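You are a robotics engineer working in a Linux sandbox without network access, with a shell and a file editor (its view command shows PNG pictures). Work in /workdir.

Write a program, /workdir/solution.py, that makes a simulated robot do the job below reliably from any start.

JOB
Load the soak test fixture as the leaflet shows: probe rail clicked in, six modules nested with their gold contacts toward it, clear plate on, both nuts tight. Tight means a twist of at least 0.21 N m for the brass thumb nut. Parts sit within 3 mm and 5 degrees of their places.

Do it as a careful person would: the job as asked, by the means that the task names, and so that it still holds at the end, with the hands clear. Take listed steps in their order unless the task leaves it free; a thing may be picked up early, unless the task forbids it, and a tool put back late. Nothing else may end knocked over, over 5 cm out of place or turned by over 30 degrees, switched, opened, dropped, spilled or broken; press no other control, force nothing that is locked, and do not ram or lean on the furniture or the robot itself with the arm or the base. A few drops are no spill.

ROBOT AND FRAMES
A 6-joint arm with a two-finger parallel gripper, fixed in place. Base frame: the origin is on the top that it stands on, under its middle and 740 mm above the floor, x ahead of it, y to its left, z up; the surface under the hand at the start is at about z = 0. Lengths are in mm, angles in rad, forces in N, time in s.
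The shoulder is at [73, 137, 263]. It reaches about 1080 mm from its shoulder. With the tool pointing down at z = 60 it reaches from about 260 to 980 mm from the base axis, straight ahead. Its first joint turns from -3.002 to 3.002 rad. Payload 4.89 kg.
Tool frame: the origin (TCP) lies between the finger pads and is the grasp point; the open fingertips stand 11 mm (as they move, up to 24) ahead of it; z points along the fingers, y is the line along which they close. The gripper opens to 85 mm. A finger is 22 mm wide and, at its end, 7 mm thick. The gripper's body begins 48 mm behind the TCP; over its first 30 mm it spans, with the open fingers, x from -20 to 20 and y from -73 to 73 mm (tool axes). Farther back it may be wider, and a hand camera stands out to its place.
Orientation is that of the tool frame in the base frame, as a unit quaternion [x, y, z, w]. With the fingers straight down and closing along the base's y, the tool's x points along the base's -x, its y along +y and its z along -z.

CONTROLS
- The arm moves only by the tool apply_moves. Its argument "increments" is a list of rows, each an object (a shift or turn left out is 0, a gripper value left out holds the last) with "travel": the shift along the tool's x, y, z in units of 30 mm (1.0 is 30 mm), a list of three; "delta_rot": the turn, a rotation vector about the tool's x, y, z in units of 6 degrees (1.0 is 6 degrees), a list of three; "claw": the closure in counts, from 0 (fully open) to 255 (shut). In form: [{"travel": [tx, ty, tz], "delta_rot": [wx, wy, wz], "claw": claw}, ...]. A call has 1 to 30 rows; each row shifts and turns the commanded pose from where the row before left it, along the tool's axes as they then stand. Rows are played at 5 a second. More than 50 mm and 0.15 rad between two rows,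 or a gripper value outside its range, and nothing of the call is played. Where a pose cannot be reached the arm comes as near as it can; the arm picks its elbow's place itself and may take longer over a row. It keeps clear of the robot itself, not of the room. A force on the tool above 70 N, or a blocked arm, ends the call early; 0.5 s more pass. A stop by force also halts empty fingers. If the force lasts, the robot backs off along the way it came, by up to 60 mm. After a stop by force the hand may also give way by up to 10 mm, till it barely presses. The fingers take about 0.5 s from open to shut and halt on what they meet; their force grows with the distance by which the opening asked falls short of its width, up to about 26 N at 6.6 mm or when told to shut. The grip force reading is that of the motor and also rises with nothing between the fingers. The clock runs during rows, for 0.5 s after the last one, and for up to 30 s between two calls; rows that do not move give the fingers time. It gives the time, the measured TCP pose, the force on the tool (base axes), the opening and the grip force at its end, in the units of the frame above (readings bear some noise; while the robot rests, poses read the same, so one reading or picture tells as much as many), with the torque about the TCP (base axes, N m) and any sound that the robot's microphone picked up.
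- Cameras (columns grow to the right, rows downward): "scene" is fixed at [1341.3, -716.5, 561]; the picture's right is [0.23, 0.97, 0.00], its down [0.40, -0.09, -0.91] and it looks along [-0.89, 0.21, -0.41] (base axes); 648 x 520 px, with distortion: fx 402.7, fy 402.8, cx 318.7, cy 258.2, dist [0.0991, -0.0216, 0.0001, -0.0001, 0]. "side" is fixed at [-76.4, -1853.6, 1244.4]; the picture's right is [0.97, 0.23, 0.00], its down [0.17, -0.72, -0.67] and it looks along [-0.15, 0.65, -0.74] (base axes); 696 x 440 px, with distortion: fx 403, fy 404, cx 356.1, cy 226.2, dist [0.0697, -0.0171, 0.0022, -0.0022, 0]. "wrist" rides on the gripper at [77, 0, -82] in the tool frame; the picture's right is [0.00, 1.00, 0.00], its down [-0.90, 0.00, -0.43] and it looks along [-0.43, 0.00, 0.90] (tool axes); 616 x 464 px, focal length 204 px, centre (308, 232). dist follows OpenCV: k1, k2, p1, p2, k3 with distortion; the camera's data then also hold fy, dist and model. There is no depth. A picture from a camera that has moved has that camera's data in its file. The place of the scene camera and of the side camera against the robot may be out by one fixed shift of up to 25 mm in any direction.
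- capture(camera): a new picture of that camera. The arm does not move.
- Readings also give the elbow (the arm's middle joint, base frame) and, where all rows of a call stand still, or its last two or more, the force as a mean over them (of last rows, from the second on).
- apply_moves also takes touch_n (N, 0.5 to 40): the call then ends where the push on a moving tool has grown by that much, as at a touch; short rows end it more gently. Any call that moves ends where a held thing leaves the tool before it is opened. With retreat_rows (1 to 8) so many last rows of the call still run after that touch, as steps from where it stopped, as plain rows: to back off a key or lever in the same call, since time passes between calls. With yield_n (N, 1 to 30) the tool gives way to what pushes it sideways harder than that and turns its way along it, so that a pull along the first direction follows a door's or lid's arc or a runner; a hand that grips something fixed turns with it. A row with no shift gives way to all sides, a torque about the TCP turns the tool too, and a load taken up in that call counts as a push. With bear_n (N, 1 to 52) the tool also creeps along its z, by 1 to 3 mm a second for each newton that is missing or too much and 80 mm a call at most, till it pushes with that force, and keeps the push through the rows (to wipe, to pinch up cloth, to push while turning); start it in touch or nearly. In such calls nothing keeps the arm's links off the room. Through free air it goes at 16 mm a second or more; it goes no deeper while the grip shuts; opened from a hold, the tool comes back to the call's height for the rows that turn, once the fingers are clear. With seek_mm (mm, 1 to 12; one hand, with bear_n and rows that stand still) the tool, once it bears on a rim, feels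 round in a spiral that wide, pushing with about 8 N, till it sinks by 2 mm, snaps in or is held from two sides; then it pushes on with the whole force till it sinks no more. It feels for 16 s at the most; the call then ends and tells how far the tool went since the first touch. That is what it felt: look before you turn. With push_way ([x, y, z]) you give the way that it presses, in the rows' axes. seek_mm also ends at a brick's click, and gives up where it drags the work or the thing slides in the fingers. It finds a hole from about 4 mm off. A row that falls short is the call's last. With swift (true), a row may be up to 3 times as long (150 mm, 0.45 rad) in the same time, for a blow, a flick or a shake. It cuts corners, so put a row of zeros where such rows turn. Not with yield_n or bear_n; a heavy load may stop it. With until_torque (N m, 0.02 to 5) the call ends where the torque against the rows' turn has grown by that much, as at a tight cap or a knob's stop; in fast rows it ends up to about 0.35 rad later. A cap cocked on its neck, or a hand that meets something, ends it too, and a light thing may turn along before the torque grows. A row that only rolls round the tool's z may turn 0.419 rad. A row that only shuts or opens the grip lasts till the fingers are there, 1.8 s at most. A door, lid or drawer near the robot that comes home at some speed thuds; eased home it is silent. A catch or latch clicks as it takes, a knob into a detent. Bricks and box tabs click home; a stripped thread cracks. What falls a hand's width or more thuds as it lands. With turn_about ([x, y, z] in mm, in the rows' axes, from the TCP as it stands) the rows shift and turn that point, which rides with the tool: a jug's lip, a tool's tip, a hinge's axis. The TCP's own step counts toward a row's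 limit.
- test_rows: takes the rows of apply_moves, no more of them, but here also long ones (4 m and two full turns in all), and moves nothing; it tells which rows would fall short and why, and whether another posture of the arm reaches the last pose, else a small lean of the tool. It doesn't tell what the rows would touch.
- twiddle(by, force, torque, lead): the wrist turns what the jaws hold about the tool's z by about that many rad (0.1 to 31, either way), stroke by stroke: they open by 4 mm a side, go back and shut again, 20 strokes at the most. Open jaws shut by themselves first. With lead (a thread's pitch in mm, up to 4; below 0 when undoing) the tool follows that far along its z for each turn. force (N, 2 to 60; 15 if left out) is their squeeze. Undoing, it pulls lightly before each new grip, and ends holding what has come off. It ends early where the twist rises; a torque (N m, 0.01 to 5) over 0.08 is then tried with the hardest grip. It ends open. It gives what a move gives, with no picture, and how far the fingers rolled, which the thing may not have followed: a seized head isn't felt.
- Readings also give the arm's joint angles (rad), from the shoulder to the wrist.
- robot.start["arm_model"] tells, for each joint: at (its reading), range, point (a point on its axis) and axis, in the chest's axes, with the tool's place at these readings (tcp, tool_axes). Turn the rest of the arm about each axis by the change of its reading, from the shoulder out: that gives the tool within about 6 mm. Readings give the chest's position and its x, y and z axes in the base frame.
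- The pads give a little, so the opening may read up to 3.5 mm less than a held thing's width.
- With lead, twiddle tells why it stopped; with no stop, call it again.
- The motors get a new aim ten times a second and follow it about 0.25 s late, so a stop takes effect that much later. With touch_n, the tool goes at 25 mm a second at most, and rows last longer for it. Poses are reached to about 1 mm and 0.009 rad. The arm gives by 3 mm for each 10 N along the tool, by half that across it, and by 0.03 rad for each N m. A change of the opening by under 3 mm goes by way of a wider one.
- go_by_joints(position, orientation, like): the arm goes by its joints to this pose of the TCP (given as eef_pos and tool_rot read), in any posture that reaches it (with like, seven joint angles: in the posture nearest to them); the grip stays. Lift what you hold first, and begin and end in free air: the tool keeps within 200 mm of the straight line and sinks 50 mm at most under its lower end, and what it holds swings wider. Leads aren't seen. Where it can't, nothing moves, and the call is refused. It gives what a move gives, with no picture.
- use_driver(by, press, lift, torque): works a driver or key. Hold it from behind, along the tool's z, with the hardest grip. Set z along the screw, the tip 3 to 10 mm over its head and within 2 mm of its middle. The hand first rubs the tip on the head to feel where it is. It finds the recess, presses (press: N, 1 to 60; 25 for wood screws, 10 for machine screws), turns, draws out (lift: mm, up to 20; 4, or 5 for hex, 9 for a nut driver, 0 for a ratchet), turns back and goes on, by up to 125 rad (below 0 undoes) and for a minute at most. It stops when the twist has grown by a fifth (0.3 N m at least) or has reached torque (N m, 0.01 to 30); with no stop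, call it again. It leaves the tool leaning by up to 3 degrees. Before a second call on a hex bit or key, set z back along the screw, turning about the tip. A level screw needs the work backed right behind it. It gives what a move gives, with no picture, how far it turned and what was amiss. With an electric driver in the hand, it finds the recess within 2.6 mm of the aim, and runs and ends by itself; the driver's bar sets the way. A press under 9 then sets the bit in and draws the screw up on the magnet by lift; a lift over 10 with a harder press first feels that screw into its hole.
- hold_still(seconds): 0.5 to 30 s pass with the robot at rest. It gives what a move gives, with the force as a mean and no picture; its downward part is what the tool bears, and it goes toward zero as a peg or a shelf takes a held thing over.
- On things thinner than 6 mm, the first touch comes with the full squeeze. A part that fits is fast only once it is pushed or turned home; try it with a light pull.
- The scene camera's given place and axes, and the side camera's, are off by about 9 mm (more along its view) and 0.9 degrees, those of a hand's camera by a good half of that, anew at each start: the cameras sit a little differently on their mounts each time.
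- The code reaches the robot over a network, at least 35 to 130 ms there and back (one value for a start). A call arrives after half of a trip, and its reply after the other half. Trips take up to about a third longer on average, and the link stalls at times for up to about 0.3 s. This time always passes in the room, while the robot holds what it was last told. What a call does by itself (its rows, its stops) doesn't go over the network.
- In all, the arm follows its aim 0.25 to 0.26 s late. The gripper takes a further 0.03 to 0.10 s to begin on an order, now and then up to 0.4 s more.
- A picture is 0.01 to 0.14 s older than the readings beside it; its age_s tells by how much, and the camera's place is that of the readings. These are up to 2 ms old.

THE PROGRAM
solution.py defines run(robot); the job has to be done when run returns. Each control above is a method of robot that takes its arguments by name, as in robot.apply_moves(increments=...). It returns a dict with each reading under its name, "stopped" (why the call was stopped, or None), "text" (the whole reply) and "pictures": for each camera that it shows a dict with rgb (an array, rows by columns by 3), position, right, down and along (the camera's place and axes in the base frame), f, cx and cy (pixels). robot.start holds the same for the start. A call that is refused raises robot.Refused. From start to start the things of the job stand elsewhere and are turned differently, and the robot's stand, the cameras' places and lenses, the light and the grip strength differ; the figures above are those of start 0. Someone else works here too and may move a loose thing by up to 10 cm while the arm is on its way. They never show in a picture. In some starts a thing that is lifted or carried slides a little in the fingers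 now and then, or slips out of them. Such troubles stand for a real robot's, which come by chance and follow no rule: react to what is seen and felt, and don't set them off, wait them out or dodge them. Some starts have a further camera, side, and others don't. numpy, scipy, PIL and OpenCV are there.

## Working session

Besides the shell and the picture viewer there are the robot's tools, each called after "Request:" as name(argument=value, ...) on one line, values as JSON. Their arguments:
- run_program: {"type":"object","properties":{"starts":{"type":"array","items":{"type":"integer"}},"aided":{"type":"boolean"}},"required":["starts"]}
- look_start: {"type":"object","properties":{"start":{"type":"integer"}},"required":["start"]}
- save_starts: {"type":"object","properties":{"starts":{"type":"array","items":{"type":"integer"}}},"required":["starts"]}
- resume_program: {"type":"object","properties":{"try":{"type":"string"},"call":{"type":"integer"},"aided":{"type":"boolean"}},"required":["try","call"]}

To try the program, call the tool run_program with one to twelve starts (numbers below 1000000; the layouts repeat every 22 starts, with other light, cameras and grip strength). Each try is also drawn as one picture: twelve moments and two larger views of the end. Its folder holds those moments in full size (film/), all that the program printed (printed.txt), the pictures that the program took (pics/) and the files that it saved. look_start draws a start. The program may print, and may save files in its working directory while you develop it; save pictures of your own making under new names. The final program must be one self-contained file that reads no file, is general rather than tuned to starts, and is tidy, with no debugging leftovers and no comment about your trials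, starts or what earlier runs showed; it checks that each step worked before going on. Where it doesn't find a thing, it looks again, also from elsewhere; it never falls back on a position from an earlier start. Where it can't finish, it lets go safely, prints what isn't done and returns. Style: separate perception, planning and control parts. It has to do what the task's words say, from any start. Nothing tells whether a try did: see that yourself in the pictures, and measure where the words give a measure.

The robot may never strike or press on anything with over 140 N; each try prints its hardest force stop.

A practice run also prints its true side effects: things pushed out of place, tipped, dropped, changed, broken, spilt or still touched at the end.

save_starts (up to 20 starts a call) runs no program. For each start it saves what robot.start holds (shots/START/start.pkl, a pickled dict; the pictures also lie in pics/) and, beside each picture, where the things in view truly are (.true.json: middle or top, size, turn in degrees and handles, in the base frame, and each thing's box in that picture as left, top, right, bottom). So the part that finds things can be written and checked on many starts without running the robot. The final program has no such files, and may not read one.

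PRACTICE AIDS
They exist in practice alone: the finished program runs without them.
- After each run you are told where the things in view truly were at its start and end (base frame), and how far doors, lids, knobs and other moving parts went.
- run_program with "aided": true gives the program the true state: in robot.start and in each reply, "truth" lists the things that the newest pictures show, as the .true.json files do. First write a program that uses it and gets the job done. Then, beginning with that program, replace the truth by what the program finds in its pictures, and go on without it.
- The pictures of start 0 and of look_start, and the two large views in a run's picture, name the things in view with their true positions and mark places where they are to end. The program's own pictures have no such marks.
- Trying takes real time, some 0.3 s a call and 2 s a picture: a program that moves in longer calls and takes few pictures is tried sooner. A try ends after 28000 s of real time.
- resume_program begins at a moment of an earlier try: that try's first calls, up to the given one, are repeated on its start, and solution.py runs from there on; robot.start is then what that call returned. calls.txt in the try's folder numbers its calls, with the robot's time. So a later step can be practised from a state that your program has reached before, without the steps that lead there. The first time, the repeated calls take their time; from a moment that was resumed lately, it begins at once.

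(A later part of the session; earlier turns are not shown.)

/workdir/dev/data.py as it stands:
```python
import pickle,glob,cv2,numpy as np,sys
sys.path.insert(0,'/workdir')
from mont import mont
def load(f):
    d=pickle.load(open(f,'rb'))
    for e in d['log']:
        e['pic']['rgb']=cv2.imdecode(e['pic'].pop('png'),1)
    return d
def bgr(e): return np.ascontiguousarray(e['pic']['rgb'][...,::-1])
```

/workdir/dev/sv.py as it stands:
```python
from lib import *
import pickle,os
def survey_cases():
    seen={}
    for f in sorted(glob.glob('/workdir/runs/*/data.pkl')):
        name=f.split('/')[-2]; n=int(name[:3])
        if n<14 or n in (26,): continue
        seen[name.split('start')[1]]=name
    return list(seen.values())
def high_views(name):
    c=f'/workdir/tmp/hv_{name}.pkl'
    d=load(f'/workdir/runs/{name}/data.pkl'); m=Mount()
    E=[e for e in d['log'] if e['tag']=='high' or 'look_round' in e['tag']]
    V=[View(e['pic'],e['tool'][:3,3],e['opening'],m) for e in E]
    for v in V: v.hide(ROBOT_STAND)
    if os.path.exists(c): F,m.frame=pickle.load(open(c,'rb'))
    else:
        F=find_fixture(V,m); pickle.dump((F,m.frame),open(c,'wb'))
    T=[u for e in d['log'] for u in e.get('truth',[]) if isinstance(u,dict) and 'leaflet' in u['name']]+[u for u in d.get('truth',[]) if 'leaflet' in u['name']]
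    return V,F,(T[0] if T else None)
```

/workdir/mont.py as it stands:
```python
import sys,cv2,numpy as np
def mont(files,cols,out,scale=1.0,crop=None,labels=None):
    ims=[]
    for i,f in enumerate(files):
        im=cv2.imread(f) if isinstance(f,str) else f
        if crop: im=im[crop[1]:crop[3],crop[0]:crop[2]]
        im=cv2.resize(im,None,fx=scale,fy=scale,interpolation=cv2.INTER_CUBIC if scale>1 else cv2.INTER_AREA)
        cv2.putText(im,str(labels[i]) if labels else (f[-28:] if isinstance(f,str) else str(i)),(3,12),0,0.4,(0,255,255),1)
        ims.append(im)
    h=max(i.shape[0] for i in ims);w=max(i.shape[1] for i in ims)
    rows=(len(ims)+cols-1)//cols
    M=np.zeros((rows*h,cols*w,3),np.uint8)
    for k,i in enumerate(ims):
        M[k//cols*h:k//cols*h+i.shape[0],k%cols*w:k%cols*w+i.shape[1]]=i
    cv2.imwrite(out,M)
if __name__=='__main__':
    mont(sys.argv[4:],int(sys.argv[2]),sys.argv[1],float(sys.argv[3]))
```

Request:
run_program(starts=[174,175,176,177,178,179,180,181,182,183,184,185])

```text
start 174: the program ran to its end; ended at 1297 s after 622 calls; force stops 0; side effects: none; picture: runs/046_start174/film.png
truly, at the start (base frame, mm): silver sensor module middle [891.0, 174.0, 14.0], turned -7.0 degrees; silver sensor module middle [812.0, 305.0, 18.0], turned 110.0 degrees; silver sensor module middle [798.0, 169.0, 14.0], turned -14.0 degrees; silver sensor module middle [674.0, 107.0, 14.0], turned 63.0 degrees; silver sensor module middle [604.0, 449.0, 14.0], turned -24.0 degrees; silver sensor module middle [526.0, 376.0, 14.0], turned 70.0 degrees; clear hold-down plate middle [309.0, -188.0, 19.0], turned -142.0 degrees; white probe rail middle [576.0, -1.0, 13.0], turned -122.0 degrees; brass thumb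 nut middle [315.0, 174.0, 7.0], turned -166.0 degrees; brass thumb nut middle [536.0, 277.0, 7.0], turned 44.0 degrees; leaflet middle [728.0, -99.0, 133.0], turned -136.0 degrees
truly, at the end (base frame, mm): silver sensor module middle [511.0, 181.0, 30.0], turned 45.0 degrees; silver sensor module middle [468.0, 140.0, 30.0], turned 45.0 degrees; silver sensor module middle [571.0, 122.0, 30.0], turned -135.0 degrees; silver sensor module middle [486.0, 37.0, 30.0], turned -135.0 degrees; silver sensor module middle [427.0, 97.0, 30.0], turned 45.0 degrees; silver sensor module middle [528.0, 80.0, 30.0], turned -135.0 degrees; clear hold-down plate middle [499.0, 110.0, 63.0], turned -135.0 degrees; white probe rail middle [499.0, 110.0, 27.0], turned -135.0 degrees; brass thumb nut middle [581.0, 192.0, 65.0], turned 168.0 degrees; brass thumb nut middle [416.0, 28.0, 65.0], turned 29.0 degrees; leaflet middle [728.0, -99.0, 133.0], turned -136.0 degrees; pink antistatic tray middle [739.0, 272.0, 5.0], turned -135.0 degrees
Trying again: the part slipped out of the fingers.

start 175: the program ran to its end; ended at 1239 s after 596 calls; force stops 0; side effects: none; picture: runs/046_start175/film.png
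truly, at the start (base frame, mm): silver sensor module middle [558.0, -343.0, 14.0], turned -169.0 degrees; silver sensor module middle [832.0, -201.0, 14.0], turned -3.0 degrees; silver sensor module middle [656.0, -442.0, 14.0], turned 2.0 degrees; silver sensor module middle [469.0, -407.0, 14.0], turned -123.0 degrees; silver sensor module middle [649.0, -116.0, 14.0], turned -57.0 degrees; silver sensor module middle [341.0, -433.0, 14.0], turned -18.0 degrees; clear hold-down plate middle [81.0, -287.0, 19.0], turned 178.0 degrees; white probe rail middle [109.0, -392.0, 13.0], turned -178.0 degrees; brass thumb nut middle [443.0, -143.0, 7.0], turned 79.0 degrees; brass thumb nut middle [499.0, -118.0, 7.0], turned 16.0 degrees; leaflet middle [380.0, -579.0, 133.0], turned 180.0 degrees; pink antistatic tray middle [717.0, -302.0, 5.0], turned 180.0 degrees
truly, at the end (base frame, mm): silver sensor module middle [440.0, -318.0, 30.0], turned 180.0 degrees; silver sensor module middle [440.0, -233.0, 30.0], turned 0.0 degrees; silver sensor module middle [380.0, -232.0, 30.0], turned 0.0 degrees; silver sensor module middle [320.0, -317.0, 30.0], turned 180.0 degrees; silver sensor module middle [320.0, -233.0, 30.0], turned 1.0 degrees; silver sensor module middle [380.0, -318.0, 30.0], turned 180.0 degrees; clear hold-down plate middle [381.0, -275.0, 63.0], turned 180.0 degrees; white probe rail middle [380.0, -275.0, 27.0], turned 180.0 degrees; brass thumb nut middle [264.0, -275.0, 65.0], turned 52.0 degrees; brass thumb nut middle [496.0, -275.0, 65.0], turned 5.0 degrees; leaflet middle [380.0, -579.0, 133.0], turned 180.0 degrees; pink antistatic tray middle [717.0, -302.0, 5.0], turned 180.0 degrees

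start 176: the program ran to its end; ended at 1031 s after 524 calls; force stops 0; side effects: none; picture: runs/046_start176/film.png
truly, at the start (base frame, mm): silver sensor module middle [373.0, 105.0, 18.0], turned 35.0 degrees; silver sensor module middle [247.0, -170.0, 14.0], turned -39.0 degrees; silver sensor module middle [659.0, -144.0, 14.0], turned 148.0 degrees; silver sensor module middle [212.0, -62.0, 14.0], turned -136.0 degrees; silver sensor module middle [325.0, -192.0, 14.0], turned 152.0 degrees; silver sensor module middle [370.0, -232.0, 14.0], turned -59.0 degrees; clear hold-down plate middle [540.0, -413.0, 19.0], turned -133.0 degrees; white probe rail middle [729.0, -303.0, 13.0], turned -18.0 degrees; brass thumb nut middle [381.0, -299.0, 7.0], turned -25.0 degrees; brass thumb nut middle [578.0, -29.0, 7.0], turned 157.0 degrees; leaflet middle [715.0, 43.0, 133.0], turned -44.0 degrees; pink antistatic tray middle [356.0, 94.0, 5.0], turned -36.0 degrees
truly, at the end (base frame, mm): silver sensor module middle [420.0, -161.0, 30.0], turned 135.0 degrees; silver sensor module middle [504.0, -245.0, 30.0], turned 134.0 degrees; silver sensor module middle [479.0, -100.0, 30.0], turned -45.0 degrees; silver sensor module middle [462.0, -203.0, 30.0], turned 135.0 degrees; silver sensor module middle [522.0, -143.0, 30.0], turned -45.0 degrees; silver sensor module middle [564.0, -185.0, 30.0], turned -44.0 degrees; clear hold-down plate middle [492.0, -174.0, 63.0], turned -45.0 degrees; white probe rail middle [491.0, -173.0, 27.0], turned -45.0 degrees; brass thumb nut middle [574.0, -255.0, 65.0], turned -41.0 degrees; brass thumb nut middle [409.0, -91.0, 65.0], turned 148.0 degrees; leaflet middle [715.0, 43.0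, 133.0], turned -44.0 degrees; pink antistatic tray middle [356.0, 94.0, 5.0], turned -36.0 degrees

start 177: the program ran to its end; ended at 1097 s after 534 calls; force stops 0; side effects: none; picture: runs/046_start177/film.png
truly, at the start (base frame, mm): silver sensor module middle [844.0, -385.0, 18.0], turned -128.0 degrees; silver sensor module middle [660.0, -118.0, 14.0], turned 54.0 degrees; silver sensor module middle [791.0, -116.0, 14.0], turned -135.0 degrees; silver sensor module middle [580.0, -107.0, 14.0], turned -128.0 degrees; silver sensor module middle [941.0, -386.0, 14.0], turned -140.0 degrees; silver sensor module middle [537.0, -444.0, 14.0], turned 33.0 degrees; clear hold-down plate middle [135.0, -271.0, 19.0], turned 179.0 degrees; white probe rail middle [307.0, -394.0, 13.0], turned -14.0 degrees; brass thumb nut middle [456.0, -170.0, 7.0], turned 27.0 degrees; brass thumb nut middle [520.0, -377.0, 7.0], turned 117.0 degrees
truly, at the end (base frame, mm): silver sensor module middle [480.0, -233.0, 30.0], turned 0.0 degrees; silver sensor module middle [540.0, -318.0, 30.0], turned -180.0 degrees; silver sensor module middle [421.0, -233.0, 30.0], turned 0.0 degrees; silver sensor module middle [480.0, -318.0, 30.0], turned -180.0 degrees; silver sensor module middle [540.0, -232.0, 30.0], turned 0.0 degrees; silver sensor module middle [421.0, -318.0, 30.0], turned -180.0 degrees; clear hold-down plate middle [480.0, -275.0, 63.0], turned 180.0 degrees; white probe rail middle [480.0, -275.0, 27.0], turned 0.0 degrees; brass thumb nut middle [364.0, -275.0, 65.0], turned -7.0 degrees; brass thumb nut middle [596.0, -275.0, 65.0], turned 93.0 degrees; leaflet middle [505.0, -583.0, 133.0], turned 180.0 degrees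; pink antistatic tray middle [803.0, -339.0, 5.0], turned -175.0 degrees

start 178: the program ran to its end; ended at 1125 s after 542 calls; force stops 0; side effects: none; picture: runs/046_start178/film.png
truly, at the start (base frame, mm): silver sensor module middle [686.0, -440.0, 14.0], turned -23.0 degrees; silver sensor module middle [602.0, -94.0, 14.0], turned -66.0 degrees; silver sensor module middle [964.0, -290.0, 14.0], turned 40.0 degrees; silver sensor module middle [726.0, -120.0, 14.0], turned -3.0 degrees; silver sensor module middle [801.0, -372.0, 18.0], turned 144.0 degrees; silver sensor module middle [673.0, -331.0, 18.0], turned -179.0 degrees; clear hold-down plate middle [130.0, -267.0, 19.0], turned 175.0 degrees; white probe rail middle [169.0, -387.0, 13.0], turned -177.0 degrees; brass thumb nut middle [541.0, -110.0, 7.0], turned 2.0 degrees; brass thumb nut middle [755.0, -470.0, 7.0], turned 53.0 degrees; leaflet middle [480.0, -579.0, 133.0], turned 180.0 degrees
truly, at the end (base frame, mm): silver sensor module middle [540.0, -318.0, 30.0], turned -180.0 degrees; silver sensor module middle [480.0, -318.0, 30.0], turned -180.0 degrees; silver sensor module middle [540.0, -232.0, 30.0], turned 0.0 degrees; silver sensor module middle [420.0, -232.0, 30.0], turned 0.0 degrees; silver sensor module middle [480.0, -233.0, 30.0], turned 0.0 degrees; silver sensor module middle [420.0, -318.0, 30.0], turned -180.0 degrees; clear hold-down plate middle [479.0, -274.0, 63.0], turned 180.0 degrees; white probe rail middle [480.0, -275.0, 27.0], turned -180.0 degrees; brass thumb nut middle [364.0, -275.0, 65.0], turned -16.0 degrees; brass thumb nut middle [596.0, -275.0, 65.0], turned 23.0 degrees; leaflet middle [480.0, -579.0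, 133.0], turned 180.0 degrees; pink antistatic tray middle [765.0, -330.0, 5.0], turned 180.0 degrees

start 179: the program ran to its end; ended at 1243 s after 611 calls; force stops 0; side effects: none; picture: runs/046_start179/film.png
truly, at the start (base frame, mm): silver sensor module middle [841.0, -303.0, 18.0], turned -137.0 degrees; silver sensor module middle [936.0, -202.0, 14.0], turned 115.0 degrees; silver sensor module middle [792.0, -115.0, 14.0], turned -143.0 degrees; silver sensor module middle [598.0, -63.0, 14.0], turned 175.0 degrees; silver sensor module middle [670.0, -126.0, 14.0], turned 145.0 degrees; silver sensor module middle [740.0, -348.0, 18.0], turned -114.0 degrees; clear hold-down plate middle [128.0, -295.0, 19.0], turned -39.0 degrees; white probe rail middle [528.0, -414.0, 13.0], turned 19.0 degrees; brass thumb nut middle [774.0, -474.0, 7.0], turned -145.0 degrees; brass thumb nut middle [549.0, -147.0, 7.0], turned -113.0 degrees; leaflet middle [480.0, -579.0, 133.0], turned -180.0 degrees
truly, at the end (base frame, mm): silver sensor module middle [480.0, -233.0, 30.0], turned 0.0 degrees; silver sensor module middle [540.0, -233.0, 30.0], turned 1.0 degrees; silver sensor module middle [420.0, -233.0, 30.0], turned 0.0 degrees; silver sensor module middle [480.0, -317.0, 30.0], turned 180.0 degrees; silver sensor module middle [420.0, -318.0, 30.0], turned 180.0 degrees; silver sensor module middle [540.0, -317.0, 30.0], turned 180.0 degrees; clear hold-down plate middle [480.0, -275.0, 63.0], turned 0.0 degrees; white probe rail middle [480.0, -275.0, 27.0], turned 0.0 degrees; brass thumb nut middle [596.0, -275.0, 65.0], turned -159.0 degrees; brass thumb nut middle [364.0, -275.0, 65.0], turned -130.0 degrees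; leaflet middle [480.0, -579.0, 133.0], turned -180.0 degrees; pink antistatic tray middle [763.0, -333.0, 5.0], turned 177.0 degrees
Trying again: the fingers missed the plate.

start 180: the program ran to its end; ended at 1304 s after 618 calls; force stops 0; side effects: none; picture: runs/046_start180/film.png
truly, at the start (base frame, mm): silver sensor module middle [778.0, -217.0, 14.0], turned 38.0 degrees; silver sensor module middle [676.0, -394.0, 18.0], turned 111.0 degrees; silver sensor module middle [543.0, -123.0, 14.0], turned 137.0 degrees; silver sensor module middle [847.0, -190.0, 14.0], turned -109.0 degrees; silver sensor module middle [823.0, -394.0, 18.0], turned 50.0 degrees; silver sensor module middle [619.0, -159.0, 14.0], turned 179.0 degrees; clear hold-down plate middle [154.0, -495.0, 19.0], turned -79.0 degrees; white probe rail middle [455.0, -408.0, 13.0], turned -20.0 degrees; brass thumb nut middle [432.0, -163.0, 7.0], turned -27.0 degrees; brass thumb nut middle [778.0, -123.0, 7.0], turned -71.0 degrees; leaflet middle [480.0, -579.0, 133.0], turned 180.0 degrees; pink antistatic tray middle [751.0, -357.0, 5.0], turned 172.0 degrees
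truly, at the end (base frame, mm): silver sensor module middle [420.0, -232.0, 30.0], turned 0.0 degrees; silver sensor module middle [540.0, -318.0, 30.0], turned 180.0 degrees; silver sensor module middle [420.0, -318.0, 30.0], turned 180.0 degrees; silver sensor module middle [540.0, -232.0, 30.0], turned 0.0 degrees; silver sensor module middle [480.0, -232.0, 30.0], turned 0.0 degrees; silver sensor module middle [480.0, -318.0, 30.0], turned 180.0 degrees; clear hold-down plate middle [480.0, -274.0, 63.0], turned 0.0 degrees; white probe rail middle [480.0, -275.0, 27.0], turned 0.0 degrees; brass thumb nut middle [364.0, -275.0, 65.0], turned -65.0 degrees; brass thumb nut middle [596.0, -275.0, 65.0], turned -85.0 degrees; leaflet middle [480.0, -579.0, 133.0], turned 180.0 degrees; pink antistatic tray middle [751.0, -357.0, 5.0], turned 172.0 degrees

start 181: the program ran to its end; ended at 1304 s after 615 calls; force stops 0; side effects: none; picture: runs/046_start181/film.png
truly, at the start (base frame, mm): silver sensor module middle [825.0, -455.0, 14.0], turned 57.0 degrees; silver sensor module middle [547.0, -99.0, 14.0], turned -124.0 degrees; silver sensor module middle [742.0, -470.0, 14.0], turned 93.0 degrees; silver sensor module middle [758.0, -165.0, 14.0], turned -119.0 degrees; silver sensor module middle [936.0, -223.0, 14.0], turned 115.0 degrees; silver sensor module middle [561.0, -421.0, 14.0], turned -170.0 degrees; clear hold-down plate middle [182.0, -291.0, 19.0], turned -178.0 degrees; white probe rail middle [133.0, -486.0, 13.0], turned 57.0 degrees; brass thumb nut middle [412.0, -110.0, 7.0], turned -121.0 degrees; brass thumb nut middle [712.0, -102.0, 7.0], turned -141.0 degrees; leaflet middle [480.0, -579.0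, 133.0], turned 180.0 degrees
truly, at the end (base frame, mm): silver sensor module middle [480.0, -233.0, 30.0], turned 0.0 degrees; silver sensor module middle [480.0, -317.0, 30.0], turned -180.0 degrees; silver sensor module middle [420.0, -232.0, 30.0], turned 0.0 degrees; silver sensor module middle [540.0, -318.0, 30.0], turned 180.0 degrees; silver sensor module middle [540.0, -233.0, 30.0], turned 1.0 degrees; silver sensor module middle [420.0, -317.0, 30.0], turned -180.0 degrees; clear hold-down plate middle [480.0, -275.0, 63.0], turned 180.0 degrees; white probe rail middle [480.0, -275.0, 27.0], turned 0.0 degrees; brass thumb nut middle [364.0, -275.0, 65.0], turned -142.0 degrees; brass thumb nut middle [596.0, -275.0, 65.0], turned -167.0 degrees; leaflet middle [480.0, -579.0, 133.0], turned 180.0 degrees; pink antistatic tray middle [765.0, -330.0, 5.0], turned 180.0 degrees
Trying again: the module has been moved.

start 182: the program ran to its end; ended at 1085 s after 535 calls; force stops 0; side effects: none; picture: runs/046_start182/film.png
truly, at the start (base frame, mm): silver sensor module middle [785.0, -274.0, 18.0], turned 4.0 degrees; silver sensor module middle [841.0, -374.0, 18.0], turned 110.0 degrees; silver sensor module middle [706.0, -285.0, 18.0], turned 140.0 degrees; silver sensor module middle [822.0, -127.0, 14.0], turned -55.0 degrees; silver sensor module middle [589.0, -405.0, 14.0], turned -33.0 degrees; silver sensor module middle [586.0, -112.0, 14.0], turned -83.0 degrees; clear hold-down plate middle [171.0, -265.0, 19.0], turned 179.0 degrees; white probe rail middle [270.0, -404.0, 13.0], turned 7.0 degrees; brass thumb nut middle [674.0, -196.0, 7.0], turned 13.0 degrees; brass thumb nut middle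 [505.0, -129.0, 7.0], turned -40.0 degrees; leaflet middle [483.0, -568.0, 133.0], turned -177.0 degrees
truly, at the end (base frame, mm): silver sensor module middle [420.0, -232.0, 30.0], turned 0.0 degrees; silver sensor module middle [540.0, -232.0, 30.0], turned 0.0 degrees; silver sensor module middle [541.0, -318.0, 30.0], turned -180.0 degrees; silver sensor module middle [481.0, -233.0, 30.0], turned 0.0 degrees; silver sensor module middle [420.0, -317.0, 30.0], turned -180.0 degrees; silver sensor module middle [480.0, -317.0, 30.0], turned -180.0 degrees; clear hold-down plate middle [481.0, -276.0, 63.0], turned -180.0 degrees; white probe rail middle [480.0, -275.0, 27.0], turned 0.0 degrees; brass thumb nut middle [596.0, -275.0, 65.0], turned -18.0 degrees; brass thumb nut middle [364.0, -275.0, 65.0], turned -54.0 degrees; leaflet middle [483.0, -568.0, 133.0], turned -177.0 degrees; pink antistatic tray middle [765.0, -330.0, 5.0], turned -180.0 degrees

start 183: the program ran to its end; ended at 1536 s after 722 calls; force stops 0; side effects: none; picture: runs/046_start183/film.png
truly, at the start (base frame, mm): silver sensor module middle [781.0, 12.0, 18.0], turned 126.0 degrees; silver sensor module middle [922.0, -38.0, 14.0], turned 68.0 degrees; silver sensor module middle [673.0, 188.0, 14.0], turned -69.0 degrees; silver sensor module middle [757.0, -114.0, 14.0], turned 119.0 degrees; silver sensor module middle [563.0, 347.0, 14.0], turned 83.0 degrees; silver sensor module middle [758.0, 185.0, 14.0], turned 114.0 degrees; clear hold-down plate middle [227.0, 240.0, 19.0], turned -164.0 degrees; white probe rail middle [186.0, -99.0, 13.0], turned -97.0 degrees; brass thumb nut middle [588.0, -25.0, 7.0], turned 65.0 degrees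; brass thumb nut middle [776.0, 257.0, 7.0], turned 80.0 degrees
truly, at the end (base frame, mm): silver sensor module middle [420.0, 168.0, 30.0], turned 0.0 degrees; silver sensor module middle [540.0, 168.0, 30.0], turned 0.0 degrees; silver sensor module middle [420.0, 82.0, 30.0], turned -180.0 degrees; silver sensor module middle [480.0, 167.0, 30.0], turned 0.0 degrees; silver sensor module middle [480.0, 82.0, 30.0], turned -180.0 degrees; silver sensor module middle [540.0, 82.0, 30.0], turned 180.0 degrees; clear hold-down plate middle [480.0, 125.0, 63.0], turned 180.0 degrees; white probe rail middle [480.0, 125.0, 27.0], turned -180.0 degrees; brass thumb nut middle [596.0, 125.0, 65.0], turned 36.0 degrees; brass thumb nut middle [364.0, 125.0, 65.0], turned 52.0 degrees; leaflet middle [489.0, -167.0, 133.0], turned 177.0 degrees; pink antistatic tray middle [767.0, 62.0, 5.0], turned -178.0 degrees
Trying again: the part slipped out of the fingers.
Trying again: the module has been moved.

start 184: the program ran to its end; ended at 1596 s after 748 calls; force stops 0; side effects: none; picture: runs/046_start184/film.png
truly, at the start (base frame, mm): silver sensor module middle [492.0, -422.0, 14.0], turned 161.0 degrees; silver sensor module middle [861.0, -495.0, 14.0], turned -66.0 degrees; silver sensor module middle [424.0, -135.0, 14.0], turned -18.0 degrees; silver sensor module middle [922.0, -357.0, 14.0], turned -44.0 degrees; silver sensor module middle [954.0, -164.0, 14.0], turned 167.0 degrees; silver sensor module middle [388.0, -403.0, 14.0], turned 137.0 degrees; clear hold-down plate middle [144.0, -291.0, 19.0], turned 180.0 degrees; white probe rail middle [118.0, -437.0, 13.0], turned 11.0 degrees; brass thumb nut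 middle [574.0, -416.0, 7.0], turned 136.0 degrees; brass thumb nut middle [607.0, -115.0, 7.0], turned -60.0 degrees; leaflet middle [462.0, -578.0, 133.0], turned -177.0 degrees; pink antistatic tray middle [765.0, -330.0, 5.0], turned 180.0 degrees
truly, at the end (base frame, mm): silver sensor module middle [420.0, -317.0, 30.0], turned -180.0 degrees; silver sensor module middle [540.0, -233.0, 30.0], turned 0.0 degrees; silver sensor module middle [480.0, -318.0, 30.0], turned 180.0 degrees; silver sensor module middle [420.0, -232.0, 30.0], turned 0.0 degrees; silver sensor module middle [480.0, -232.0, 30.0], turned 0.0 degrees; silver sensor module middle [540.0, -318.0, 30.0], turned 180.0 degrees; clear hold-down plate middle [480.0, -275.0, 63.0], turned 180.0 degrees; white probe rail middle [480.0, -275.0, 27.0], turned 0.0 degrees; brass thumb nut middle [364.0, -275.0, 65.0], turned 112.0 degrees; brass thumb nut middle [596.0, -275.0, 65.0], turned 128.0 degrees; leaflet middle [462.0, -578.0, 133.0], turned -177.0 degrees; pink antistatic tray middle [765.0, -330.0, 5.0], turned 180.0 degrees
Trying again: the part slipped out of the fingers.
Trying again: the part slipped out of the fingers.

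start 185: the program did not end by itself; ended at 539 s after 315 calls; force stops 0; side effects: none; picture: runs/046_start185/film.png
truly, at the start (base frame, mm): silver sensor module middle [810.0, -178.0, 14.0], turned 173.0 degrees; silver sensor module middle [817.0, -344.0, 18.0], turned -120.0 degrees; silver sensor module middle [808.0, -266.0, 18.0], turned 177.0 degrees; silver sensor module middle [684.0, -12.0, 14.0], turned -28.0 degrees; silver sensor module middle [726.0, -270.0, 18.0], turned 89.0 degrees; silver sensor module middle [776.0, -497.0, 14.0], turned 11.0 degrees; clear hold-down plate middle [246.0, -239.0, 19.0], turned 100.0 degrees; white probe rail middle [287.0, -434.0, 13.0], turned 178.0 degrees; brass thumb nut middle [558.0, -84.0, 7.0], turned 4.0 degrees; brass thumb nut middle [576.0, -420.0, 7.0], turned 63.0 degrees
truly, at the end (base frame, mm): silver sensor module middle [730.0, -206.0, 16.0], turned 125.0 degrees; silver sensor module middle [420.0, -233.0, 30.0], turned 0.0 degrees; silver sensor module middle [480.0, -317.0, 30.0], turned -180.0 degrees; silver sensor module middle [540.0, -318.0, 30.0], turned 180.0 degrees; silver sensor module middle [420.0, -318.0, 30.0], turned -180.0 degrees; silver sensor module middle [776.0, -497.0, 14.0], turned 11.0 degrees; clear hold-down plate middle [246.0, -239.0, 19.0], turned 100.0 degrees; white probe rail middle [480.0, -275.0, 27.0], turned 180.0 degrees; brass thumb nut middle [558.0, -84.0, 7.0], turned 4.0 degrees; brass thumb nut middle [576.0, -420.0, 7.0], turned 63.0 degrees; pink antistatic tray middle [782.0, -322.0, 5.0], turned 177.0 degrees; leaflet middle [480.0, -579.0, 133.0], turned 180.0 degrees
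Trying again: the part slipped out of the fingers.
Trying again: the fingers missed the module.
```

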